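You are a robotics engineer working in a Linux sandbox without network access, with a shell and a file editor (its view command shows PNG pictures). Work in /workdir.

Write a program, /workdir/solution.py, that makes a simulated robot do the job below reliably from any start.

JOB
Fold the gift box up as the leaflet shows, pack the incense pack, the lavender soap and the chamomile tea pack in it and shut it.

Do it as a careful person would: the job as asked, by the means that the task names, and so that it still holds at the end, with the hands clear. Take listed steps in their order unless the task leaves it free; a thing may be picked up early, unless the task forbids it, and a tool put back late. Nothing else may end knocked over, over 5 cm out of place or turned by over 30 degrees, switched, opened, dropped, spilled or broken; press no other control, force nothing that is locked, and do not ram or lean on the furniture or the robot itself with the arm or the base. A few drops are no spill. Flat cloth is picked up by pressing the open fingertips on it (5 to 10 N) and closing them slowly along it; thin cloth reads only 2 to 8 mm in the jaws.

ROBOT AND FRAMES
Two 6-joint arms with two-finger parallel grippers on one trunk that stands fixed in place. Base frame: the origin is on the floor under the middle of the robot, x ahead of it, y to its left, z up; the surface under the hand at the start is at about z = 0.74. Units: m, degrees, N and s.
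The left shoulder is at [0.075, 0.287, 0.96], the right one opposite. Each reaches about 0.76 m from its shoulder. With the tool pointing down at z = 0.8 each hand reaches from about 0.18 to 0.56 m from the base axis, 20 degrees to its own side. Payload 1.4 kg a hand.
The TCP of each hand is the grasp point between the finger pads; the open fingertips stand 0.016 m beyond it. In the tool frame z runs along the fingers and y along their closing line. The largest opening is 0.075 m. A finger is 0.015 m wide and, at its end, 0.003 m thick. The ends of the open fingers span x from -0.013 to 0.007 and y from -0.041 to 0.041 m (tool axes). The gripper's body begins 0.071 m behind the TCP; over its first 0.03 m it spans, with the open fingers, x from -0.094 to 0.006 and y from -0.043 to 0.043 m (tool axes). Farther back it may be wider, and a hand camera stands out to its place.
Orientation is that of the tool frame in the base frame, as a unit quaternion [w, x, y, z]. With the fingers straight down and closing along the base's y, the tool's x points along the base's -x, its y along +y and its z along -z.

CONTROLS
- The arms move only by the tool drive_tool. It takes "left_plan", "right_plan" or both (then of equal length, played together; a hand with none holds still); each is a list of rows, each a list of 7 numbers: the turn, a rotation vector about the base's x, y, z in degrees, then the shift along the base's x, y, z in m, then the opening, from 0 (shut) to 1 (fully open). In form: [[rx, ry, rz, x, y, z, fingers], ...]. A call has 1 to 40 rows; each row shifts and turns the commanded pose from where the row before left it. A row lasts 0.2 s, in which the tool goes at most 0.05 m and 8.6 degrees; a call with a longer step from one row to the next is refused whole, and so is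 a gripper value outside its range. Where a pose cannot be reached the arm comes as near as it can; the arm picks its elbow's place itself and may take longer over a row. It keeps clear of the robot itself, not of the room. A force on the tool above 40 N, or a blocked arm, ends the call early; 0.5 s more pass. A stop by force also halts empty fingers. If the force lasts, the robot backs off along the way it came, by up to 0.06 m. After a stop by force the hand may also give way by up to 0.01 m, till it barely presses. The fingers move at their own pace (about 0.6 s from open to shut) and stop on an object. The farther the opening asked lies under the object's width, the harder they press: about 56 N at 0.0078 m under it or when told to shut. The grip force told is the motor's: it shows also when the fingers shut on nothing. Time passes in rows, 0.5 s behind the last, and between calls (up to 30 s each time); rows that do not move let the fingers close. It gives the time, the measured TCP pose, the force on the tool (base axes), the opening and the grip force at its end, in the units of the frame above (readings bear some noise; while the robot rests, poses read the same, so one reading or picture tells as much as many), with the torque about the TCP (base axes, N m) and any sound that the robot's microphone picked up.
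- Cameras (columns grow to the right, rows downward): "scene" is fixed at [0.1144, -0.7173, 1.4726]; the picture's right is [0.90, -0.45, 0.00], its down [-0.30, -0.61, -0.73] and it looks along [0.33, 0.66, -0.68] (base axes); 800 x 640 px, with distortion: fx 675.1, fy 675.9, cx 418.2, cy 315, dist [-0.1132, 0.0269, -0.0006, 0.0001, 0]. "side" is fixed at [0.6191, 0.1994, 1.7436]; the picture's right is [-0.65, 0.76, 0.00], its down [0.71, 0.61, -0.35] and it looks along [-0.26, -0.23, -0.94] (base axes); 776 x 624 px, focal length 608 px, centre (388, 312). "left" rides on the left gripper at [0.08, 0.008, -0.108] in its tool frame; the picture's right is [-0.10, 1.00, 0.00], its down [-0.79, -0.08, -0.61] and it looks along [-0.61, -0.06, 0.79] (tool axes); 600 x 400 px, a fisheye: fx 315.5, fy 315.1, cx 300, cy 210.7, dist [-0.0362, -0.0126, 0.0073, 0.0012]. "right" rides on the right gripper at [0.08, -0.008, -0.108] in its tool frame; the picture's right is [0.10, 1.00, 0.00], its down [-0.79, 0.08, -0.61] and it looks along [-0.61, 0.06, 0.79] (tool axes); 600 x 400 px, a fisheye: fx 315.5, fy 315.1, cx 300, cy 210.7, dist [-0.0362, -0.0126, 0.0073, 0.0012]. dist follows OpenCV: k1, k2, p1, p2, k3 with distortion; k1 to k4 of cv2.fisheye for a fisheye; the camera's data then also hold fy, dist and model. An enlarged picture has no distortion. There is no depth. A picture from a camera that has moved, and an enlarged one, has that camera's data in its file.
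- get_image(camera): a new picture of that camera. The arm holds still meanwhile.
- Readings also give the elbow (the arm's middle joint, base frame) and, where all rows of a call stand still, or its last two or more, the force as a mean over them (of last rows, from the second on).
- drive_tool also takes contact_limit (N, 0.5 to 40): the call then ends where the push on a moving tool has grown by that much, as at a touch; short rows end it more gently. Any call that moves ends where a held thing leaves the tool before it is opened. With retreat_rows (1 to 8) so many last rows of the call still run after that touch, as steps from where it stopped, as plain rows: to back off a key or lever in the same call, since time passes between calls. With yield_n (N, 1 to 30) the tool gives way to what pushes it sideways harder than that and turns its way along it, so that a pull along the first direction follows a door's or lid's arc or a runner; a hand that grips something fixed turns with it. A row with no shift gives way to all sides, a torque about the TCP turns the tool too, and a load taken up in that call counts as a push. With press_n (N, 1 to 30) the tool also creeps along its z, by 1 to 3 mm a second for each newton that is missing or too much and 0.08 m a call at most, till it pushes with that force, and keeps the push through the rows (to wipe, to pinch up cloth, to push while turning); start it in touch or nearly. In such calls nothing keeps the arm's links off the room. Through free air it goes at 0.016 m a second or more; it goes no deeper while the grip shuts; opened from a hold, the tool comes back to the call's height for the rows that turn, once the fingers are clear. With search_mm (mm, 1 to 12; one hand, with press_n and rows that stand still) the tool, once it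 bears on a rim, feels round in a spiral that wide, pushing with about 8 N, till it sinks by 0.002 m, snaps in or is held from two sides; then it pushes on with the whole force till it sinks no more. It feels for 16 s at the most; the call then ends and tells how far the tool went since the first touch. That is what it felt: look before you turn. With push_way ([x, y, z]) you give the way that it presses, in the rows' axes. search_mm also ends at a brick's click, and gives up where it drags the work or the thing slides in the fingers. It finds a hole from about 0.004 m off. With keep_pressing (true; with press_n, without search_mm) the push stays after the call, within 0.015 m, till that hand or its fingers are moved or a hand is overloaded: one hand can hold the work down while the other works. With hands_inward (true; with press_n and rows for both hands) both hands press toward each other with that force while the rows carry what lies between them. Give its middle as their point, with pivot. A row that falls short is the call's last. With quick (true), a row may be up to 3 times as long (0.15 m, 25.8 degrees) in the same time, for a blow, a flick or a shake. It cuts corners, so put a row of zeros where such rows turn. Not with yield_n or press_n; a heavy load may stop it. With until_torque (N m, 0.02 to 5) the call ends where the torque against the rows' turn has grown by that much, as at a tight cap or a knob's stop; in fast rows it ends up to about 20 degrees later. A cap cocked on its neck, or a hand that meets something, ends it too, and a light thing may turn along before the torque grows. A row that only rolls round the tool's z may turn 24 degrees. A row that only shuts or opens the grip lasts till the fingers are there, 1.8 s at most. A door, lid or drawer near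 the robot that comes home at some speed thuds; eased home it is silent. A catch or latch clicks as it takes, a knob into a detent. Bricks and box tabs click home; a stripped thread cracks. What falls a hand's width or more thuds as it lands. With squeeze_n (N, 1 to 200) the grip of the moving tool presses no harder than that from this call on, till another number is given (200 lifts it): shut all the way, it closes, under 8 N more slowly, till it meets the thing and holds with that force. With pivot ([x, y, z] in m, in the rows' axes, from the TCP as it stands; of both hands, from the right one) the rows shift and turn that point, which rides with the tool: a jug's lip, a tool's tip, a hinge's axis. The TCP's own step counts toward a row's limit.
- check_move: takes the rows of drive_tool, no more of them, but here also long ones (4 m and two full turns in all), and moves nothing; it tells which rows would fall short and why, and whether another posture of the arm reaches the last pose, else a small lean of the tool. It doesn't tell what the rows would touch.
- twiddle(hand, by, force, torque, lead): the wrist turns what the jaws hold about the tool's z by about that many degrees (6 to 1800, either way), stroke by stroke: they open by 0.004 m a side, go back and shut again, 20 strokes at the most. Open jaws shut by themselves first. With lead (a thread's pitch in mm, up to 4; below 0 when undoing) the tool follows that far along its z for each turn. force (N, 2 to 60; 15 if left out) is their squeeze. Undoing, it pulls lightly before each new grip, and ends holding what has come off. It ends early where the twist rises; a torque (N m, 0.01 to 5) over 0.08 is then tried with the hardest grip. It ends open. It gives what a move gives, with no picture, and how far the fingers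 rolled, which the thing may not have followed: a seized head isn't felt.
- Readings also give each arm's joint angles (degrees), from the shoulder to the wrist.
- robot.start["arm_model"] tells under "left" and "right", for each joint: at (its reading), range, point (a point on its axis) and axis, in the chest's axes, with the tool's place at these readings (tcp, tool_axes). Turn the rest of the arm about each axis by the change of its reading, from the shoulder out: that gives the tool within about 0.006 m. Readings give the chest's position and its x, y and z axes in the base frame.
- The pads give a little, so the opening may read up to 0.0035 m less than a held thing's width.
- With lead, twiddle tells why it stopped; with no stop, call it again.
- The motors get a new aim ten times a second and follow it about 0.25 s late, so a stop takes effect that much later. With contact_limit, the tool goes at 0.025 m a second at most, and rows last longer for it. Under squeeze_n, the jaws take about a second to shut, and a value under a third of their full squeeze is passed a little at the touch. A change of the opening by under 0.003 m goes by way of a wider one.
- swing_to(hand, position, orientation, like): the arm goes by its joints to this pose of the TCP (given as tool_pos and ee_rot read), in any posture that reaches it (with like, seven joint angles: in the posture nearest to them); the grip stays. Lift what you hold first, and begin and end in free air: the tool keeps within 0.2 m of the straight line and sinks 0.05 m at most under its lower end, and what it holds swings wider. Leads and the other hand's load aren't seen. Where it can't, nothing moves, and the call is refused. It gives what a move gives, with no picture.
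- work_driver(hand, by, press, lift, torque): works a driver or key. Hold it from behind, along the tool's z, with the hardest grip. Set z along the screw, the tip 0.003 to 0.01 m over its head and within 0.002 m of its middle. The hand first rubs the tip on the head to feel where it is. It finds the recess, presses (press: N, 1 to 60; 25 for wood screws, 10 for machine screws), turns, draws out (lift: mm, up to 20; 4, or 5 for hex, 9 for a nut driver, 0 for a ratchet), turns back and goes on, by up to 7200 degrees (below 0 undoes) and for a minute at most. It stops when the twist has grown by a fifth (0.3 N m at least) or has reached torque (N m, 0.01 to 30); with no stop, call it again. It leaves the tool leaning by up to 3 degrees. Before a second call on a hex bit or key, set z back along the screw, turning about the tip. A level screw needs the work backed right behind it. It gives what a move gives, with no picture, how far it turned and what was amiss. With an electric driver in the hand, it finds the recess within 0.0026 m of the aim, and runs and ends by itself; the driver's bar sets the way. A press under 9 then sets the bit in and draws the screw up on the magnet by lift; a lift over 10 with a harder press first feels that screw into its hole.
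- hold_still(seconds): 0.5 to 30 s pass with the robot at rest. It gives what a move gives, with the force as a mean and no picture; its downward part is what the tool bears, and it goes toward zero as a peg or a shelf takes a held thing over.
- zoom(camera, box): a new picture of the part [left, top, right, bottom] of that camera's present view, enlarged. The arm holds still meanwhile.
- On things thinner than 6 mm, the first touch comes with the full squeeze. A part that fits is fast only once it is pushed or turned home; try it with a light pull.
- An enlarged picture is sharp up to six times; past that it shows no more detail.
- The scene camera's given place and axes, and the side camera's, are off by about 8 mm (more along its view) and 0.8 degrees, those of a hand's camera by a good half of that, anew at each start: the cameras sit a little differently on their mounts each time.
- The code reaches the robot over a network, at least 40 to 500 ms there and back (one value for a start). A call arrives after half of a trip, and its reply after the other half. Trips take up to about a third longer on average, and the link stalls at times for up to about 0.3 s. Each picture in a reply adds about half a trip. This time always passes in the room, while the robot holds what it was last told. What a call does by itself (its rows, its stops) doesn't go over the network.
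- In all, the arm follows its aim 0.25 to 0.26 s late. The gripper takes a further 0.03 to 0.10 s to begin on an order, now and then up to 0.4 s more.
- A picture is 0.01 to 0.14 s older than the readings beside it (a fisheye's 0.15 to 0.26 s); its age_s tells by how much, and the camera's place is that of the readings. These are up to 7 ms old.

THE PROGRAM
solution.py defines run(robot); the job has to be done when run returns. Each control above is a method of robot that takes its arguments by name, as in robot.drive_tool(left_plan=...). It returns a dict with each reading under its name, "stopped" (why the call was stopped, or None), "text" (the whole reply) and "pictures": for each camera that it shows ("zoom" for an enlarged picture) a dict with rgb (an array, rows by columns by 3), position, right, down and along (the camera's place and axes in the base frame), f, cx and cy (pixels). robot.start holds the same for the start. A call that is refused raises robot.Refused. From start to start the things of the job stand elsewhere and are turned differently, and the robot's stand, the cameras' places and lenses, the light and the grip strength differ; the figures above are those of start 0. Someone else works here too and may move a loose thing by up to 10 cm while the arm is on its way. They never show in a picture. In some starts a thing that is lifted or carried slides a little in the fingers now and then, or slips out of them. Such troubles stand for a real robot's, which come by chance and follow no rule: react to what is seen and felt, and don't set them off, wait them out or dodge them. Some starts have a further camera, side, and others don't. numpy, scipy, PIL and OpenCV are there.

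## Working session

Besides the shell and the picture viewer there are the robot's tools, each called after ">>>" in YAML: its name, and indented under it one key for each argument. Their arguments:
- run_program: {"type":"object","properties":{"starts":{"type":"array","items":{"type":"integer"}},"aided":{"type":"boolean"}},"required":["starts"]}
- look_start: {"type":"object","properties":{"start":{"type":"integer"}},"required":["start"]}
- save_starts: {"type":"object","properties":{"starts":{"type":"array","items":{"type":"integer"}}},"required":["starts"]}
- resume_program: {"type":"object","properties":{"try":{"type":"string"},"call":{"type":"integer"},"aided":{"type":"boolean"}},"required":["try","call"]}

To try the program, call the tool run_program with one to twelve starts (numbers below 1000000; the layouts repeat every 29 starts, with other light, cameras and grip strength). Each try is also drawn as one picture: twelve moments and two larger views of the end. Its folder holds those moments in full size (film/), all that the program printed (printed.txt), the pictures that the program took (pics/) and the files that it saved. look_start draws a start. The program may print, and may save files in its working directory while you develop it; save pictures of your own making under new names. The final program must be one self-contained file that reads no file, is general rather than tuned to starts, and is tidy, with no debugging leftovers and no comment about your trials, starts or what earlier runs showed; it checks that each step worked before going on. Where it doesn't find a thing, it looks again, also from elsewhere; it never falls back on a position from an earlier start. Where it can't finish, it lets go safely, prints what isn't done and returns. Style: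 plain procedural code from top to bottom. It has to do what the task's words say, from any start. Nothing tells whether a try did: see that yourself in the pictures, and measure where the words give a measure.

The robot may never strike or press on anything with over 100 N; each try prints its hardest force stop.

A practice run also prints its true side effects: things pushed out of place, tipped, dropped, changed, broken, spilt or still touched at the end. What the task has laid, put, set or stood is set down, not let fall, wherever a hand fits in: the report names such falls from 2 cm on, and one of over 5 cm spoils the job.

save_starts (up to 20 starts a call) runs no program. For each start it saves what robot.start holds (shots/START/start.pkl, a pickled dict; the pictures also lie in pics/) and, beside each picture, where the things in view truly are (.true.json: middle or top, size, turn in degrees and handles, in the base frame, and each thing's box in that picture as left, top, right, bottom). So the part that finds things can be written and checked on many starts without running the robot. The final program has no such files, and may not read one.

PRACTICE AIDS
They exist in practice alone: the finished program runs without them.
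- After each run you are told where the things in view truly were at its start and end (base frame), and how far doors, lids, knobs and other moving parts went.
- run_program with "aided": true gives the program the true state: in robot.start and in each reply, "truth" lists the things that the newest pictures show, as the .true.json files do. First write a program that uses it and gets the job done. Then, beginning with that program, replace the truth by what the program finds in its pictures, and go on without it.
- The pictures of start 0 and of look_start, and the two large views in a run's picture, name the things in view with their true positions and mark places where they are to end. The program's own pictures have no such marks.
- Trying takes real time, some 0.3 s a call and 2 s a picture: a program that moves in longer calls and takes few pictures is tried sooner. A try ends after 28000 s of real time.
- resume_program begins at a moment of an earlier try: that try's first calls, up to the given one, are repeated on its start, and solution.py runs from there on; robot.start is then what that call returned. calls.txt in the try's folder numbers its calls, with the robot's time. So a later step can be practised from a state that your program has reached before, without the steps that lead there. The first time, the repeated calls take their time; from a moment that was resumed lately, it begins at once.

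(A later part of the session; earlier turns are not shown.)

>>> run_program:
  starts: [63,92,121,150,179,208]
  aided: true

```text
start 63: the program ran to its end; ended at 109 s after 66 calls; force stops 1, the hardest at 40 N; side effects: gift box left side is still touched; gift box left front ear is still touched; gift box inner is still touched; picture: runs/056_start63/film.png
truly, at the start (base frame, m): gift box middle [0.361, -0.039, 0.741], turned 6.0 degrees; incense pack middle [0.547, -0.284, 0.75], turned -116.0 degrees; gift box inside top [0.361, -0.037, 0.743], turned 6.0 degrees; lavender soap middle [0.608, 0.24, 0.75], turned -173.0 degrees; chamomile tea pack middle [0.499, 0.307, 0.75], turned -33.0 degrees; gift box front wall middle [0.371, -0.144, 0.741], turned to -0.0 degrees (shut 90.0, open 0.0); gift box left front ear middle [0.257, -0.157, 0.741], turned to -0.0 degrees (shut 90.0, open 0.0); gift box left side middle [0.246, -0.051, 0.741], turned to 0.0 degrees (shut 90.0, open 0.0); gift box wall top middle [0.374, -0.172, 0.741], turned to -0.0 degrees (shut 90.0, open 0.0); gift box inner wall middle [0.377, -0.198, 0.741], turned to 0.0 degrees (shut 90.0, open 0.0); gift box right front ear middle [0.487, -0.135, 0.741], turned to -0.0 degrees (shut 90.0, open 0.0); gift box back wall middle [0.35, 0.066, 0.741], turned to -0.0 degrees (shut 90.0, open 0.0); gift box left back ear middle [0.236, 0.054, 0.741], turned to 0.0 degrees (shut 90.0, open 0.0); gift box right side middle [0.476, -0.028, 0.741], turned to 0.0 degrees (shut 90.0, open 0.0); gift box right back ear middle [0.465, 0.077, 0.741], turned to 0.0 degrees (shut 90.0, open 0.0); gift box lid flap middle [0.331, 0.262, 0.741], turned to 0.0 degrees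 (shut 90.0, open 0.0)
truly, at the end (base frame, m): gift box middle [0.369, -0.107, 0.742], turned 2.0 degrees; incense pack middle [0.547, -0.284, 0.75], turned -116.0 degrees; gift box inside top [0.369, -0.105, 0.744], turned 2.0 degrees; lavender soap middle [0.608, 0.24, 0.75], turned -173.0 degrees; chamomile tea pack middle [0.499, 0.307, 0.75], turned -33.0 degrees; gift box left front ear middle [0.272, -0.218, 0.765], turned to -1.7 degrees (shut 90.0, open 0.0); gift box left back ear middle [0.266, -0.005, 0.765], turned to 1.2 degrees (shut 90.0, open 0.0); gift box left side middle [0.269, -0.11, 0.765], turned to 69.3 degrees (shut 90.0, open 0.0); gift box wall top middle [0.374, -0.24, 0.742], turned to 0.2 degrees (shut 90.0, open 0.0); gift box inner wall middle [0.375, -0.267, 0.742], turned to 0.7 degrees (shut 90.0, open 0.0); gift box front wall middle [0.373, -0.213, 0.742], turned to -1.1 degrees (shut 90.0, open 0.0); gift box back wall middle [0.366, -0.001, 0.742], turned to 0.1 degrees (shut 90.0, open 0.0); gift box left lid wing middle [0.257, 0.099, 0.743], turned to 0.8 degrees (shut 90.0, open 0.0); gift box lid middle [0.362, 0.099, 0.742], turned to 0.1 degrees (shut 90.0, open 0.0); gift box right front ear middle [0.472, -0.21, 0.766], turned to -12.6 degrees (shut 90.0, open 0.0); gift box right side middle [0.462, -0.104, 0.766], turned to 87.3 degrees (shut 90.0, open 0.0)
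truly, parts that move: gift box front wall turns from 90 (shut) to 0 (open) degrees: -0 at the start, -2.3 to -0 on the way, -1.1 at the end; gift box left front ear turns from 90 (shut) to 0 (open) degrees: -0 at the start, -5.3 to -0 on the way, -1.7 at the end; gift box left side turns from 90 (shut) to 0 (open) degrees: 0 at the start, 0 to 69.3 on the way, 69.3 at the end; gift box wall top turns from 90 (shut) to 0 (open) degrees: -0 at the start, -0.1 to 0.7 on the way, 0.2 at the end; gift box inner wall turns from 90 (shut) to 0 (open) degrees: 0 at the start, 0 to 0.9 on the way, 0.7 at the end; gift box right front ear turns from 90 (shut) to 0 (open) degrees: -0 at the start, -27.5 to 2.7 on the way, -12.6 at the end; gift box back wall turns from 90 (shut) to 0 (open) degrees: -0 at the start, -0 to 1.2 on the way, 0.1 at the end; gift box left back ear turns from 90 (shut) to 0 (open) degrees: 0 at the start, 0 to 1.2 on the way, 1.2 at the end
109 ABORT

start 92: the program ran to its end; ended at 683 s after 243 calls; force stops 0; side effects: none; picture: runs/056_start92/film.png
truly, at the start (base frame, m): gift box middle [0.361, -0.039, 0.741], turned 6.0 degrees; incense pack middle [0.547, -0.284, 0.75], turned -116.0 degrees; gift box inside top [0.361, -0.037, 0.743], turned 6.0 degrees; lavender soap middle [0.608, 0.24, 0.75], turned -173.0 degrees; chamomile tea pack middle [0.499, 0.307, 0.75], turned -33.0 degrees; gift box front wall middle [0.371, -0.144, 0.741], turned to -0.0 degrees (shut 90.0, open 0.0); gift box left side middle [0.246, -0.051, 0.741], turned to 0.0 degrees (shut 90.0, open 0.0); gift box left front ear middle [0.257, -0.157, 0.741], turned to -0.0 degrees (shut 90.0, open 0.0); gift box wall top middle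 [0.374, -0.172, 0.741], turned to -0.0 degrees (shut 90.0, open 0.0); gift box inner wall middle [0.377, -0.198, 0.741], turned to 0.0 degrees (shut 90.0, open 0.0); gift box back wall middle [0.35, 0.066, 0.741], turned to -0.0 degrees (shut 90.0, open 0.0); gift box left back ear middle [0.236, 0.054, 0.741], turned to 0.0 degrees (shut 90.0, open 0.0); gift box right side middle [0.476, -0.028, 0.741], turned to 0.0 degrees (shut 90.0, open 0.0); gift box right front ear middle [0.487, -0.135, 0.741], turned to -0.0 degrees (shut 90.0, open 0.0); gift box right back ear middle [0.465, 0.077, 0.741], turned to 0.0 degrees (shut 90.0, open 0.0); gift box lid middle [0.34, 0.166, 0.741], turned to 0.0 degrees (shut 90.0, open 0.0)
truly, at the end (base frame, m): gift box middle [0.367, -0.07, 0.741], turned -1.0 degrees; incense pack middle [0.37, -0.02, 0.753], turned -180.0 degrees; gift box inside top [0.367, -0.069, 0.743], turned -1.0 degrees; lavender soap middle [0.406, -0.086, 0.753], turned 91.0 degrees; chamomile tea pack middle [0.327, -0.08, 0.753], turned -91.0 degrees; gift box wall top middle [0.366, -0.149, 0.79], turned to 86.6 degrees (shut 90.0, open 0.0); gift box left front ear middle [0.304, -0.148, 0.766], turned to 89.6 degrees (shut 90.0, open 0.0); gift box front wall middle [0.366, -0.152, 0.766], turned to 89.4 degrees (shut 90.0, open 0.0); gift box inner wall middle [0.366, -0.145, 0.766], turned to 92.5 degrees (shut 90.0, open 0.0); gift box left side middle [0.275, -0.07, 0.766], turned to 89.9 degrees (shut 90.0, open 0.0); gift box left lid wing middle [0.28, 0.015, 0.856], turned to 87.0 degrees (shut 90.0, open 0.0); gift box lid flap middle [0.367, 0.004, 0.93], turned to 84.2 degrees (shut 90.0, open 0.0); gift box lid middle [0.368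, 0.032, 0.855], turned to 46.2 degrees (shut 90.0, open 0.0); gift box right side middle [0.458, -0.071, 0.766], turned to 89.9 degrees (shut 90.0, open 0.0); gift box left back ear middle [0.303, 0.009, 0.765], turned to 87.8 degrees (shut 90.0, open 0.0); gift box back wall middle [0.368, 0.026, 0.76], turned to 50.7 degrees (shut 90.0, open 0.0)
truly, parts that move: gift box front wall turns from 90 (shut) to 0 (open) degrees: -0 at the start, -5.7 to 90.7 on the way, 89.4 at the end; gift box left side turns from 90 (shut) to 0 (open) degrees: 0 at the start, 0 to 148.5 on the way, 89.9 at the end; gift box left front ear turns from 90 (shut) to 0 (open) degrees: -0 at the start, -29.1 to 147.6 on the way, 89.6 at the end; gift box wall top turns from 90 (shut) to 0 (open) degrees: -0 at the start, -0.2 to 98 on the way, 86.6 at the end; gift box inner wall turns from 90 (shut) to 0 (open) degrees: 0 at the start, 0 to 108 on the way, 92.5 at the end; gift box back wall turns from 90 (shut) to 0 (open) degrees: -0 at the start, -2.8 to 90.5 on the way, 50.7 at the end; gift box left back ear turns from 90 (shut) to 0 (open) degrees: 0 at the start, -29.7 to 147.8 on the way, 87.8 at the end; gift box right side turns from 90 (shut) to 0 (open) degrees: 0 at the start, 0 to 147.4 on the way, 89.9 at the end
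682 {'side-': 89.9, 'side+': 89.9, 'ear-': 89.6, 'ear+': 89.6, 'rear-': 87.8, 'front': 89.4, 'top': 86.6, 'inner': 92.5, 'lid': 46.2, 'wing-': 87.0, 'flap': 84.2}

start 121: the program ran to its end; ended at 517 s after 205 calls; force stops 0; side effects: none; picture: runs/056_start121/film.png
truly, at the start (base frame, m): gift box middle [0.361, -0.039, 0.741], turned 6.0 degrees; incense pack middle [0.547, -0.284, 0.75], turned -116.0 degrees; gift box inside top [0.361, -0.037, 0.743], turned 6.0 degrees; lavender soap middle [0.608, 0.24, 0.75], turned -173.0 degrees; chamomile tea pack middle [0.499, 0.307, 0.75], turned -33.0 degrees; gift box lid middle [0.34, 0.166, 0.741], turned to 0.0 degrees (shut 90.0, open 0.0); gift box left lid wing middle [0.235, 0.159, 0.741], turned to 0.0 degrees (shut 90.0, open 0.0); gift box back wall middle [0.35, 0.066, 0.741], turned to -0.0 degrees (shut 90.0, open 0.0); gift box front wall middle [0.371, -0.144, 0.741], turned to -0.0 degrees (shut 90.0, open 0.0); gift box left side middle [0.246, -0.051, 0.741], turned to 0.0 degrees (shut 90.0, open 0.0); gift box left front ear middle [0.257, -0.157, 0.741], turned to -0.0 degrees (shut 90.0, open 0.0); gift box wall top middle [0.374, -0.172, 0.741], turned to -0.0 degrees (shut 90.0, open 0.0); gift box left back ear middle [0.236, 0.054, 0.741], turned to 0.0 degrees (shut 90.0, open 0.0); gift box inner wall middle [0.377, -0.198, 0.741], turned to 0.0 degrees (shut 90.0, open 0.0); gift box lid flap middle [0.331, 0.262, 0.741], turned to 0.0 degrees (shut 90.0, open 0.0); gift box right lid wing middle [0.445, 0.18, 0.741], turned to 0.0 degrees (shut 90.0, open 0.0)
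truly, at the end (base frame, m): gift box middle [0.38, -0.026, 0.741], turned -4.0 degrees; incense pack middle [0.37, 0.014, 0.753], turned -176.0 degrees; gift box inside top [0.38, -0.025, 0.743], turned -4.0 degrees; lavender soap middle [0.415, -0.046, 0.753], turned 85.0 degrees; chamomile tea pack middle [0.499, 0.307, 0.75], turned -33.0 degrees; gift box right side middle [0.471, -0.033, 0.766], turned to 89.7 degrees (shut 90.0, open 0.0); gift box right back ear middle [0.45, 0.048, 0.766], turned to 87.6 degrees (shut 90.0, open 0.0); gift box right front ear middle [0.436, -0.109, 0.766], turned to 89.6 degrees (shut 90.0, open 0.0); leaflet middle [0.711, -0.078, 0.873], turned -90.0 degrees; gift box right lid wing middle [0.481, 0.144, 0.824], turned to 86.0 degrees (shut 90.0, open 0.0); gift box wall top middle [0.374, -0.105, 0.79], turned to 81.7 degrees (shut 90.0, open 0.0); gift box inner wall middle [0.374, -0.101, 0.767], turned to 97.3 degrees (shut 90.0, open 0.0); gift box front wall middle [0.374, -0.108, 0.766], turned to 89.5 degrees (shut 90.0, open 0.0); gift box back wall middle [0.388, 0.077, 0.751], turned to 23.2 degrees (shut 90.0, open 0.0); gift box lid middle [0.394, 0.16, 0.807], turned to 14.4 degrees (shut 90.0, open 0.0); gift box left back ear middle [0.321, 0.058, 0.766], turned to 87.7 degrees (shut 90.0, open 0.0)
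truly, parts that move: gift box lid turns from 90 (shut) to 0 (open) degrees: 0 at the start, -0.8 to 33.9 on the way, 14.4 at the end; gift box left lid wing turns from 90 (shut) to 0 (open) degrees: 0 at the start, -0.3 to 145.9 on the way, 86.5 at the end; gift box back wall turns from 90 (shut) to 0 (open) degrees: -0 at the start, -1.9 to 43.7 on the way, 23.2 at the end; gift box front wall turns from 90 (shut) to 0 (open) degrees: -0 at the start, -4.8 to 90.6 on the way, 89.5 at the end; gift box left side turns from 90 (shut) to 0 (open) degrees: 0 at the start, 0 to 148.2 on the way, 89.7 at the end; gift box left front ear turns from 90 (shut) to 0 (open) degrees: -0 at the start, -27.8 to 150.1 on the way, 89.6 at the end; gift box wall top turns from 90 (shut) to 0 (open) degrees: -0 at the start, -0.1 to 98.2 on the way, 81.7 at the end; gift box left back ear turns from 90 (shut) to 0 (open) degrees: 0 at the start, -28.3 to 148 on the way, 87.7 at the end
517 ABORT

start 150: the program ran to its end; ended at 683 s after 250 calls; force stops 0; side effects: none; picture: runs/056_start150/film.png
truly, at the start (base frame, m): gift box middle [0.361, -0.039, 0.741], turned 6.0 degrees; incense pack middle [0.547, -0.284, 0.75], turned -116.0 degrees; gift box inside top [0.361, -0.037, 0.743], turned 6.0 degrees; lavender soap middle [0.608, 0.24, 0.75], turned -173.0 degrees; chamomile tea pack middle [0.499, 0.307, 0.75], turned -33.0 degrees; gift box left front ear middle [0.257, -0.157, 0.741], turned to -0.0 degrees (shut 90.0, open 0.0); gift box front wall middle [0.371, -0.144, 0.741], turned to -0.0 degrees (shut 90.0, open 0.0); gift box wall top middle [0.374, -0.172, 0.741], turned to -0.0 degrees (shut 90.0, open 0.0); gift box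 inner wall middle [0.377, -0.198, 0.741], turned to 0.0 degrees (shut 90.0, open 0.0); gift box left side middle [0.246, -0.051, 0.741], turned to 0.0 degrees (shut 90.0, open 0.0); gift box right front ear middle [0.487, -0.135, 0.741], turned to -0.0 degrees (shut 90.0, open 0.0); gift box left back ear middle [0.236, 0.054, 0.741], turned to 0.0 degrees (shut 90.0, open 0.0); gift box lid flap middle [0.331, 0.262, 0.741], turned to 0.0 degrees (shut 90.0, open 0.0); gift box right side middle [0.476, -0.028, 0.741], turned to 0.0 degrees (shut 90.0, open 0.0); gift box back wall middle [0.35, 0.066, 0.741], turned to -0.0 degrees (shut 90.0, open 0.0); gift box right back ear middle [0.465, 0.077, 0.741], turned to 0.0 degrees (shut 90.0, open 0.0)
truly, at the end (base frame, m): gift box middle [0.376, -0.044, 0.741], turned -1.0 degrees; incense pack middle [0.373, 0.001, 0.753], turned -179.0 degrees; gift box inside top [0.376, -0.042, 0.743], turned -1.0 degrees; lavender soap middle [0.412, -0.066, 0.753], turned 89.0 degrees; chamomile tea pack middle [0.336, -0.056, 0.753], turned -89.0 degrees; gift box wall top middle [0.375, -0.122, 0.79], turned to 82.8 degrees (shut 90.0, open 0.0); gift box left front ear middle [0.312, -0.121, 0.766], turned to 89.6 degrees (shut 90.0, open 0.0); gift box front wall middle [0.375, -0.126, 0.766], turned to 89.4 degrees (shut 90.0, open 0.0); gift box inner wall middle [0.375, -0.118, 0.767], turned to 96.3 degrees (shut 90.0, open 0.0); gift box lid flap middle [0.375, -0.115, 0.765], turned to 87.3 degrees (shut 90.0, open 0.0); gift box right front ear middle [0.437, -0.123, 0.766], turned to 89.6 degrees (shut 90.0, open 0.0); gift box left side middle [0.284, -0.042, 0.766], turned to 89.4 degrees (shut 90.0, open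 0.0); gift box left lid wing middle [0.289, -0.039, 0.768], turned to 87.8 degrees (shut 90.0, open 0.0); gift box lid middle [0.376, -0.038, 0.787], turned to 92.7 degrees (shut 90.0, open 0.0); gift box left back ear middle [0.313, 0.036, 0.766], turned to 89.5 degrees (shut 90.0, open 0.0); gift box back wall middle [0.378, 0.038, 0.766], turned to 89.1 degrees (shut 90.0, open 0.0)
truly, parts that move: gift box left front ear turns from 90 (shut) to 0 (open) degrees: -0 at the start, -32.5 to 147.5 on the way, 89.6 at the end; gift box front wall turns from 90 (shut) to 0 (open) degrees: -0 at the start, -2.9 to 90.6 on the way, 89.4 at the end; gift box wall top turns from 90 (shut) to 0 (open) degrees: -0 at the start, -0.1 to 97.4 on the way, 82.8 at the end; gift box inner wall turns from 90 (shut) to 0 (open) degrees: 0 at the start, -0.1 to 102.2 on the way, 96.3 at the end; gift box left side turns from 90 (shut) to 0 (open) degrees: 0 at the start, 0 to 149.3 on the way, 89.4 at the end; gift box right front ear turns from 90 (shut) to 0 (open) degrees: -0 at the start, -27.8 to 149.7 on the way, 89.6 at the end; gift box left back ear turns from 90 (shut) to 0 (open) degrees: 0 at the start, -33.1 to 148.9 on the way, 89.5 at the end; gift box lid flap turns from 90 (shut) to 0 (open) degrees: 0 at the start, -15.9 to 121.8 on the way, 87.3 at the end
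682 {'side-': 89.4, 'ear-': 89.6, 'ear+': 89.6, 'rear-': 89.5, 'front': 89.4, 'top': 82.8, 'inner': 96.3, 'back': 89.1, 'lid': 92.7, 'wing-': 87.8, 'flap': 87.3}

start 179: the program ran to its end; ended at 114 s after 62 calls; force stops 1, the hardest at 40 N; side effects: gift box left front ear is still touched; picture: runs/056_start179/film.png
truly, at the start (base frame, m): gift box middle [0.361, -0.039, 0.741], turned 6.0 degrees; incense pack middle [0.547, -0.284, 0.75], turned -116.0 degrees; gift box inside top [0.361, -0.037, 0.743], turned 6.0 degrees; lavender soap middle [0.608, 0.24, 0.75], turned -173.0 degrees; chamomile tea pack middle [0.499, 0.307, 0.75], turned -33.0 degrees; gift box left front ear middle [0.257, -0.157, 0.741], turned to -0.0 degrees (shut 90.0, open 0.0); gift box front wall middle [0.371, -0.144, 0.741], turned to -0.0 degrees (shut 90.0, open 0.0); gift box wall top middle [0.374, -0.172, 0.741], turned to -0.0 degrees (shut 90.0, open 0.0); gift box left side middle [0.246, -0.051, 0.741], turned to 0.0 degrees (shut 90.0, open 0.0); gift box inner wall middle [0.377, -0.198, 0.741], turned to 0.0 degrees (shut 90.0, open 0.0); gift box right front ear middle [0.487, -0.135, 0.741], turned to -0.0 degrees (shut 90.0, open 0.0); gift box left back ear middle [0.236, 0.054, 0.741], turned to 0.0 degrees (shut 90.0, open 0.0); gift box right side middle [0.476, -0.028, 0.741], turned to 0.0 degrees (shut 90.0, open 0.0); gift box back wall middle [0.35, 0.066, 0.741], turned to -0.0 degrees (shut 90.0, open 0.0); gift box right back ear middle [0.465, 0.077, 0.741], turned to 0.0 degrees (shut 90.0, open 0.0); gift box lid flap middle [0.331, 0.262, 0.741], turned to 0.0 degrees (shut 90.0, open 0.0)
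truly, at the end (base frame, m): gift box middle [0.365, -0.105, 0.742], turned 4.0 degrees; incense pack middle [0.547, -0.284, 0.75], turned -116.0 degrees; gift box inside top [0.365, -0.103, 0.743], turned 4.0 degrees; lavender soap middle [0.608, 0.24, 0.75], turned -173.0 degrees; chamomile tea pack middle [0.499, 0.307, 0.75], turned -33.0 degrees; gift box left front ear middle [0.257, -0.22, 0.742], turned to -0.1 degrees (shut 90.0, open 0.0); gift box wall top middle [0.374, -0.238, 0.741], turned to 0.0 degrees (shut 90.0, open 0.0); gift box inner wall middle [0.376, -0.265, 0.742], turned to 0.0 degrees (shut 90.0, open 0.0); gift box front wall middle [0.372, -0.21, 0.742], turned to -0.0 degrees (shut 90.0, open 0.0); gift box left side middle [0.25, -0.112, 0.742], turned to 1.4 degrees (shut 90.0, open 0.0); gift box back wall middle [0.358, 0.001, 0.741], turned to 0.0 degrees (shut 90.0, open 0.0); gift box right back ear middle [0.457, 0.006, 0.765], turned to -13.1 degrees (shut 90.0, open 0.0); gift box lid middle [0.352, 0.101, 0.741], turned to -0.0 degrees (shut 90.0, open 0.0); gift box right side middle [0.458, -0.099, 0.766], turned to 87.8 degrees (shut 90.0, open 0.0); gift box left back ear middle [0.243, -0.007, 0.742], turned to 0.6 degrees (shut 90.0, open 0.0); gift box right lid wing middle [0.457, 0.111, 0.742], turned to 0.1 degrees (shut 90.0, open 0.0)
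truly, parts that move: gift box left front ear turns from 90 (shut) to 0 (open) degrees: -0 at the start, -0.1 to 0.1 on the way, -0.1 at the end; gift box front wall turns from 90 (shut) to 0 (open) degrees: -0 at the start, -0 to 0.7 on the way, -0 at the end; gift box wall top turns from 90 (shut) to 0 (open) degrees: -0 at the start, -0 to 0.1 on the way, 0 at the end; gift box left side turns from 90 (shut) to 0 (open) degrees: 0 at the start, 0 to 1.4 on the way, 1.4 at the end; gift box inner wall turns from 90 (shut) to 0 (open) degrees: 0 at the start, 0 to 0 on the way, 0 at the end; gift box right front ear turns from 90 (shut) to 0 (open) degrees: -0 at the start, -27.8 to 1.5 on the way, -13 at the end; gift box left back ear turns from 90 (shut) to 0 (open) degrees: 0 at the start, 0 to 0.7 on the way, 0.6 at the end; gift box right side turns from 90 (shut) to 0 (open) degrees: 0 at the start, 0 to 148 on the way, 87.8 at the end
114 ABORT

start 208: the program ran to its end; ended at 657 s after 260 calls; force stops 0; side effects: none; picture: runs/056_start208/film.png
truly, at the start (base frame, m): gift box middle [0.361, -0.039, 0.741], turned 6.0 degrees; incense pack middle [0.547, -0.284, 0.75], turned -116.0 degrees; gift box inside top [0.361, -0.037, 0.743], turned 6.0 degrees; lavender soap middle [0.608, 0.24, 0.75], turned -173.0 degrees; chamomile tea pack middle [0.499, 0.307, 0.75], turned -33.0 degrees; gift box left side middle [0.246, -0.051, 0.741], turned to 0.0 degrees (shut 90.0, open 0.0); gift box left front ear middle [0.257, -0.157, 0.741], turned to -0.0 degrees (shut 90.0, open 0.0); gift box front wall middle [0.371, -0.144, 0.741], turned to -0.0 degrees (shut 90.0, open 0.0); gift box left back ear middle [0.236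, 0.054, 0.741], turned to 0.0 degrees (shut 90.0, open 0.0); gift box wall top middle [0.374, -0.172, 0.741], turned to -0.0 degrees (shut 90.0, open 0.0); gift box inner wall middle [0.377, -0.198, 0.741], turned to 0.0 degrees (shut 90.0, open 0.0); gift box back wall middle [0.35, 0.066, 0.741], turned to -0.0 degrees (shut 90.0, open 0.0); gift box right side middle [0.476, -0.028, 0.741], turned to 0.0 degrees (shut 90.0, open 0.0); gift box right front ear middle [0.487, -0.135, 0.741], turned to -0.0 degrees (shut 90.0, open 0.0); gift box lid flap middle [0.331, 0.262, 0.741], turned to 0.0 degrees (shut 90.0, open 0.0); gift box left lid wing middle [0.235, 0.159, 0.741], turned to 0.0 degrees (shut 90.0, open 0.0)
truly, at the end (base frame, m): gift box middle [0.374, -0.051, 0.741], turned 1.0 degrees; incense pack middle [0.372, 0.002, 0.753], turned 180.0 degrees; gift box inside top [0.374, -0.05, 0.743], turned 1.0 degrees; lavender soap middle [0.411, -0.055, 0.753], turned 91.0 degrees; chamomile tea pack middle [0.332, -0.053, 0.753], turned -90.0 degrees; gift box wall top middle [0.375, -0.161, 0.783], turned to 54.6 degrees (shut 90.0, open 0.0); gift box inner wall middle [0.375, -0.137, 0.79], turned to 63.8 degrees (shut 90.0, open 0.0); gift box left front ear middle [0.312, -0.132, 0.766], turned to 87.4 degrees (shut 90.0, open 0.0); gift box front wall middle [0.375, -0.148, 0.761], turned to 52.1 degrees (shut 90.0, open 0.0); gift box right front ear middle [0.438, -0.13, 0.766], turned to 87.7 degrees (shut 90.0, open 0.0); gift box left lid wing middle [0.285, 0.021, 0.852], turned to 86.2 degrees (shut 90.0, open 0.0); gift box lid middle [0.373, 0.04, 0.854], turned to 52.4 degrees (shut 90.0, open 0.0); gift box lid flap middle [0.373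, 0.003, 0.936], turned to 50.5 degrees (shut 90.0, open 0.0); gift box left side middle [0.282, -0.052, 0.766], turned to 88.6 degrees (shut 90.0, open 0.0); gift box left back ear middle [0.308, 0.027, 0.766], turned to 88.1 degrees (shut 90.0, open 0.0); gift box back wall middle [0.372, 0.045, 0.761], turned to 52.3 degrees (shut 90.0, open 0.0)
truly, parts that move: gift box left side turns from 90 (shut) to 0 (open) degrees: 0 at the start, 0 to 148.3 on the way, 88.6 at the end; gift box left front ear turns from 90 (shut) to 0 (open) degrees: -0 at the start, -28.1 to 147.3 on the way, 87.4 at the end; gift box front wall turns from 90 (shut) to 0 (open) degrees: -0 at the start, -1.7 to 90.6 on the way, 52.1 at the end; gift box left back ear turns from 90 (shut) to 0 (open) degrees: 0 at the start, -28.7 to 148.9 on the way, 88.1 at the end; gift box wall top turns from 90 (shut) to 0 (open) degrees: -0 at the start, -0.2 to 97.6 on the way, 54.6 at the end; gift box inner wall turns from 90 (shut) to 0 (open) degrees: 0 at the start, 0 to 110.3 on the way, 63.8 at the end; gift box back wall turns from 90 (shut) to 0 (open) degrees: -0 at the start, -2.2 to 90.5 on the way, 52.3 at the end; gift box right side turns from 90 (shut) to 0 (open) degrees: 0 at the start, 0 to 147.6 on the way, 89.4 at the end
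656 {'side-': 88.6, 'ear-': 87.4, 'ear+': 87.7, 'rear-': 88.1, 'front': 52.1, 'top': 54.6, 'inner': 63.8, 'back': 52.3, 'lid': 52.4, 'wing-': 86.2, 'flap': 50.5}
```

```bash
cd /workdir; for d in $(ls -d runs/* | tail -6); do echo $d $(grep VAR $d/log.txt) $(grep -h 'seat\|free' $d/log.txt | sed 's/.*|//; s/box.*t[0-9]//'); tail -1 $d/log.txt | cut -c1-190; done
```

```text
runs/056_start121 0 VAR (149, 128) top81.7 inner97.3 back23.2
517 ABORT
runs/056_start150 0 VAR (149, 128) inner97.3 back23.1
682 {'side-': 89.4, 'ear-': 89.6, 'ear+': 89.6, 'rear-': 89.5, 'front': 89.4, 'top': 82.8, 'inner': 96.3, 'back': 89.1, 'lid': 92.7, 'wing-': 87.8, 'flap': 87.3}
runs/056_start179 0 VAR (145, 140)
114 ABORT
runs/056_start208 0 VAR (149, 112) inner108.5 back32.5
656 {'side-': 88.6, 'ear-': 87.4, 'ear+': 87.7, 'rear-': 88.1, 'front': 52.1, 'top': 54.6, 'inner': 63.8, 'back': 52.3, 'lid': 52.4, 'wing-': 86.2, 'flap': 50.5}
runs/056_start63 0 VAR (149, 148)
109 ABORT
runs/056_start92 0 VAR (149, 148) top80.7 inner98.4 inner97.5 back11.9
682 {'side-': 89.9, 'side+': 89.9, 'ear-': 89.6, 'ear+': 89.6, 'rear-': 87.8, 'front': 89.4, 'top': 86.6, 'inner': 92.5, 'lid': 46.2, 'wing-': 87.0, 'flap': 84.2}
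```

```bash
cd /workdir; ls; ls src tools w; wc -l src/*
```

```text
run 043: pusher on sides too soft (30 mm lag at 6 N; reached 124; near side missed) -> use pinch-rotate for big creases. Ear push with holder OK (128->74). Drag converges slowly (slips 40%, lag 15 mm). tools/refit.py 043 "[-3]". tools/opt2.py = search helpers using steps.py.
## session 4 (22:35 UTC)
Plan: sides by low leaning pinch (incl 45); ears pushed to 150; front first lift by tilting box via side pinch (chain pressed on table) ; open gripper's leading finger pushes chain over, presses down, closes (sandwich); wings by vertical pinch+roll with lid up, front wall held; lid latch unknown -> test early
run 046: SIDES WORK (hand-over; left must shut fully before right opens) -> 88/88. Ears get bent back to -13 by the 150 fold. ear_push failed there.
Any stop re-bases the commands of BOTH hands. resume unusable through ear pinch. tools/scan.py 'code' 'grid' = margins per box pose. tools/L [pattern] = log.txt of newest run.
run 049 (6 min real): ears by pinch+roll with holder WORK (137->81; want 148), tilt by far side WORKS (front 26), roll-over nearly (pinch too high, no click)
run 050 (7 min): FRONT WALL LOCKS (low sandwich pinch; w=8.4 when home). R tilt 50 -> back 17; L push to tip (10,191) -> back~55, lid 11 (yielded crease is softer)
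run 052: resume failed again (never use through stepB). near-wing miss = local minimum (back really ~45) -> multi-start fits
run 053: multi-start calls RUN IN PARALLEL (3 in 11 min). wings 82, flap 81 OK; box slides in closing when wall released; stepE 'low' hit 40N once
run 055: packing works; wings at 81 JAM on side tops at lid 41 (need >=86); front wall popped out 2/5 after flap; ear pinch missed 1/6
log.pkl
log.txt
mk.sh
pics
runs
shots
solution.py
src
start0
tools
v
w
src:
arm.py
base.py
d2.py
dev.py
e1.py
e2.py
e3.py
e4.py
e5.py
g1.py
g2.py
g3.py
g4.py
g5.py
g6.py
g7.py
g8.py
g9.py
kin.py
steps.py
var.py
vis.py

tools:
L
T
col.py
dry.py
geo.py
grip.py
lay.py
mont.py
opt.py
opt2.py
reach.py
rect17.py
refit.py
scan.py
top.py
v.sh

w:
cal.py
ep.py
f1.py
f2.py
fl.py
items.py
lay2.py
ms.py
r2.py
r3.py
r4.py
r5.py
r6.py
r7.py
r8.py
r9.py
s1.py
s2.py
s3.py
wg.py
   35 src/arm.py
   90 src/base.py
  133 src/d2.py
   74 src/dev.py
   43 src/e1.py
   20 src/e2.py
   24 src/e3.py
   16 src/e4.py
   24 src/e5.py
   21 src/g1.py
   24 src/g2.py
   28 src/g3.py
   23 src/g4.py
   17 src/g5.py
   17 src/g6.py
   10 src/g7.py
    5 src/g8.py
    5 src/g9.py
   39 src/kin.py
  198 src/steps.py
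    1 src/var.py
  173 src/vis.py
 1020 total
```

```bash
cd /workdir; cat mk.sh; cat src/base.py src/arm.py
```

```text
#!/bin/bash
cat src/base.py src/arm.py src/vis.py src/d2.py src/steps.py src/var.py src/$1.py > solution.py
import cv2
import numpy as np
from scipy.optimize import least_squares
from scipy.spatial.transform import Rotation

TABLE = 740.0
CARD = 2.8
X, Y, Z = np.eye(3)


def turn(vector):
    """Rotation matrix of a rotation vector in degrees."""
    return Rotation.from_rotvec(np.radians(vector)).as_matrix()


def turn_of(R):
    return np.degrees(Rotation.from_matrix(R).as_rotvec())


def unit(v):
    return v / np.linalg.norm(v, axis=-1, keepdims=True)


def both_halves(half):
    """Outline of a panel that is symmetric in X, from its half at X > 0."""
    return half + [(-x, y) for x, y in half[::-1]]


# name: (parent, point on the crease, axis about which it folds up, outline in the flat blank)
PANELS = {
    'floor': (None, (0, 0), Z, both_halves([(91.6, -81.5), (91.6, 81.5)])),
    'front': ('floor', (0, -81.5), -X, both_halves([(93, -131), (93, -81.5)])),
    'top': ('front', (0, -129.6), -X, both_halves([(89, -136.5), (89, -129.6)])),
    'inner': ('top', (0, -136.5), -X, both_halves([(86.3, -183.3), (89, -136.5)])),
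    'back': ('floor', (0, 81.5), X, both_halves([(91.4, 81.5), (91.4, 130.8)])),
    'lid': ('back', (0, 129.6), X, both_halves([(88.2, 129.6), (88.2, 284)])),
    'flap': ('lid', (0, 282.5), X, both_halves([(82.5, 282.5), (71, 324)])),
}
for s, tag in ((1, '+'), (-1, '-')):
    for name, parent, point, axis, outline in (
            ('side', 'floor', (91.6, 0), -s * Y, [(91.6, -79), (139.8, -79), (139.8, 79), (91.6, 79)]),
            ('ear', 'side' + tag, (0, -78.3), -X, [(95, -78.3), (95, -138.7), (128.2, -138.7), (138, -118), (138, -78.3)]),
            ('rear', 'side' + tag, (0, 78.3), X, [(95, 78.3), (138, 78.3), (138, 114.5), (128.1, 134.4), (95, 134.4)]),
            ('tab', 'inner', (0, 0), Z, [(33, -183.3), (33, -186.3), (68, -186.3), (68, -183.3)]),
            ('wing', 'lid', (87.2, 0), -s * Y, [(87.2, 136.5), (96, 138.4), (103.6, 143.2), (116.6, 159.4), (127.5, 180.5), (127.5, 262), (87.2, 277)])):
        PANELS[name + tag] = (parent, (s * point[0], point[1]), axis, [(s * x, y) for x, y in outline][::s])


def panel_frames(angles):
    """For each panel (R, t), which carry a point of the flat blank to its place in the box frame."""
    frames = {None: (np.eye(3), np.array([0, 0, CARD / 2]))}
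    for name, (parent, point, axis, _) in PANELS.items():
        R, t = frames[parent]
        fold = turn(axis * angles[name]) if angles.get(name) else np.eye(3)
        point = np.array([*point, 0.0])
        frames[name] = (R @ fold, t + R @ (point - fold @ point))
    return frames


def project(cam, P):
    """Pixels of points given in the camera's own axes."""
    x, y, z = P.T
    if cam.get('model') == 'fisheye':
        r = np.hypot(x, y) + 1e-9
        t = np.arctan2(r, z)
        k = np.polyval([*cam['dist'][::-1], 1], np.minimum(t * t, 2)) * t / r
        x, y = k * x, k * y
    else:
        x, y = x / np.maximum(z, 1), y / np.maximum(z, 1)
        if 'dist' in cam:
            k1, k2, p1, p2, k3 = cam['dist']
            r2 = np.minimum(x * x + y * y, 1.2)
            k = 1 + k1 * r2 + k2 * r2 ** 2 + k3 * r2 ** 3
            x, y = x * k + 2 * p1 * x * y + p2 * (r2 + 2 * x * x), y * k + p1 * (r2 + 2 * y * y) + 2 * p2 * x * y
    return np.stack([cam['f'] * x + cam['cx'], cam.get('fy', cam['f']) * y + cam['cy']], -1)


def camera_pose(cam):
    A = Rotation.from_matrix(np.array([cam['right'], cam['down'], cam['along']]).T).as_matrix()
    return np.array(cam['position']) * 1000, A


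def tool_pose(reply, hand):
    w, x, y, z = reply[hand + '_ee_rot']
    return np.array(reply[hand + '_tool_pos']) * 1000, Rotation.from_quat([x, y, z, w]).as_matrix()


def sample(image, uv):
    uv = uv.astype(np.float32)
    return cv2.remap(image, uv[..., 0], uv[..., 1], cv2.INTER_LINEAR, borderMode=cv2.BORDER_REPLICATE)
import numpy as np
from scipy.spatial.transform import Rotation as Rot
def Rz(a): c,s=np.cos(a),np.sin(a); return np.array([[c,-s,0],[s,c,0],[0,0,1.]])
def Ry(a): c,s=np.cos(a),np.sin(a); return np.array([[c,0,s],[0,1.,0],[-s,0,c]])
def Rx(a): c,s=np.cos(a),np.sin(a); return np.array([[1.,0,0],[0,c,-s],[0,s,c]])
SG={'left':1,'right':-1}
LO=np.array([-148,-88,2,-88,2,-118.]);HI=np.array([173,118,175,88,178,118.])
DOWN=np.diag([-1.,1,-1])
def frames(h,q):
    """link frames (origin,R); at q=[0,0,90,90,90,0] all R=I (tool: DOWN)"""
    s=SG[h]; a=np.radians(np.array(q)-[0,0,90,90,90,0])
    R1=Rz(-s*a[0]); p1=np.array([.06,.3*s,.96])
    R2=R1@Ry(a[1]); p2=p1+R1@[.02,0,0]
    R3=R2@Ry(a[2]); p3=p2+R2@[0,0,.264]
    R4=R3@Ry(a[3]); p4=p3+R3@[.245,0,.06]
    R5=R4@Rx(s*a[4]); p5=p4+R4@[0,0,-.074]
    R6=R5@Rz(s*a[5]); p6=p5+R6@[-.044,0,-.1663]
    return [(p1,R1),(p2,R2),(p3,R3),(p4,R4),(p5,R5),(p6,R6@DOWN)]
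def aik(h,p,R):
    s=SG[h]; w=p-R@np.array([.044,0,.1663])
    d=w-[.06,.3*s,.96]; a0=np.arctan2(d[1],d[0]); R1=Rz(a0)
    z=R1.T@R[:,2]
    pit=np.arctan2(-z[0],-z[2]); a4=np.arcsin(np.clip(z[1],-1,1))
    e=R1.T@d-[.02,0,0]-Ry(pit)@[0,0,-.074]
    l1,l2=.264,np.hypot(.245,.06); r=np.hypot(e[0],e[2])
    c=(r*r-l1*l1-l2*l2)/(2*l1*l2); out=max(0,r-(l1+l2))
    b=np.arccos(np.clip(c,-1,1))
    a1=np.arctan2(e[0],e[2])-np.arctan2(l2*np.sin(b),l1+l2*np.cos(b))
    a2=b-np.arctan2(.245,.06)
    a3=pit-a1-a2
    M=(R1@Ry(pit)@Rx(a4)).T@R@DOWN
    a5=np.arctan2(M[1,0],M[0,0])
    q=np.degrees([-s*a0,a1,a2,a3,s*a4,s*a5])+[0,0,90,90,90,0]
    marg=min((q-LO).min(),(HI-q).min(),np.degrees(b)-12)
    return q,marg-out*1000
```

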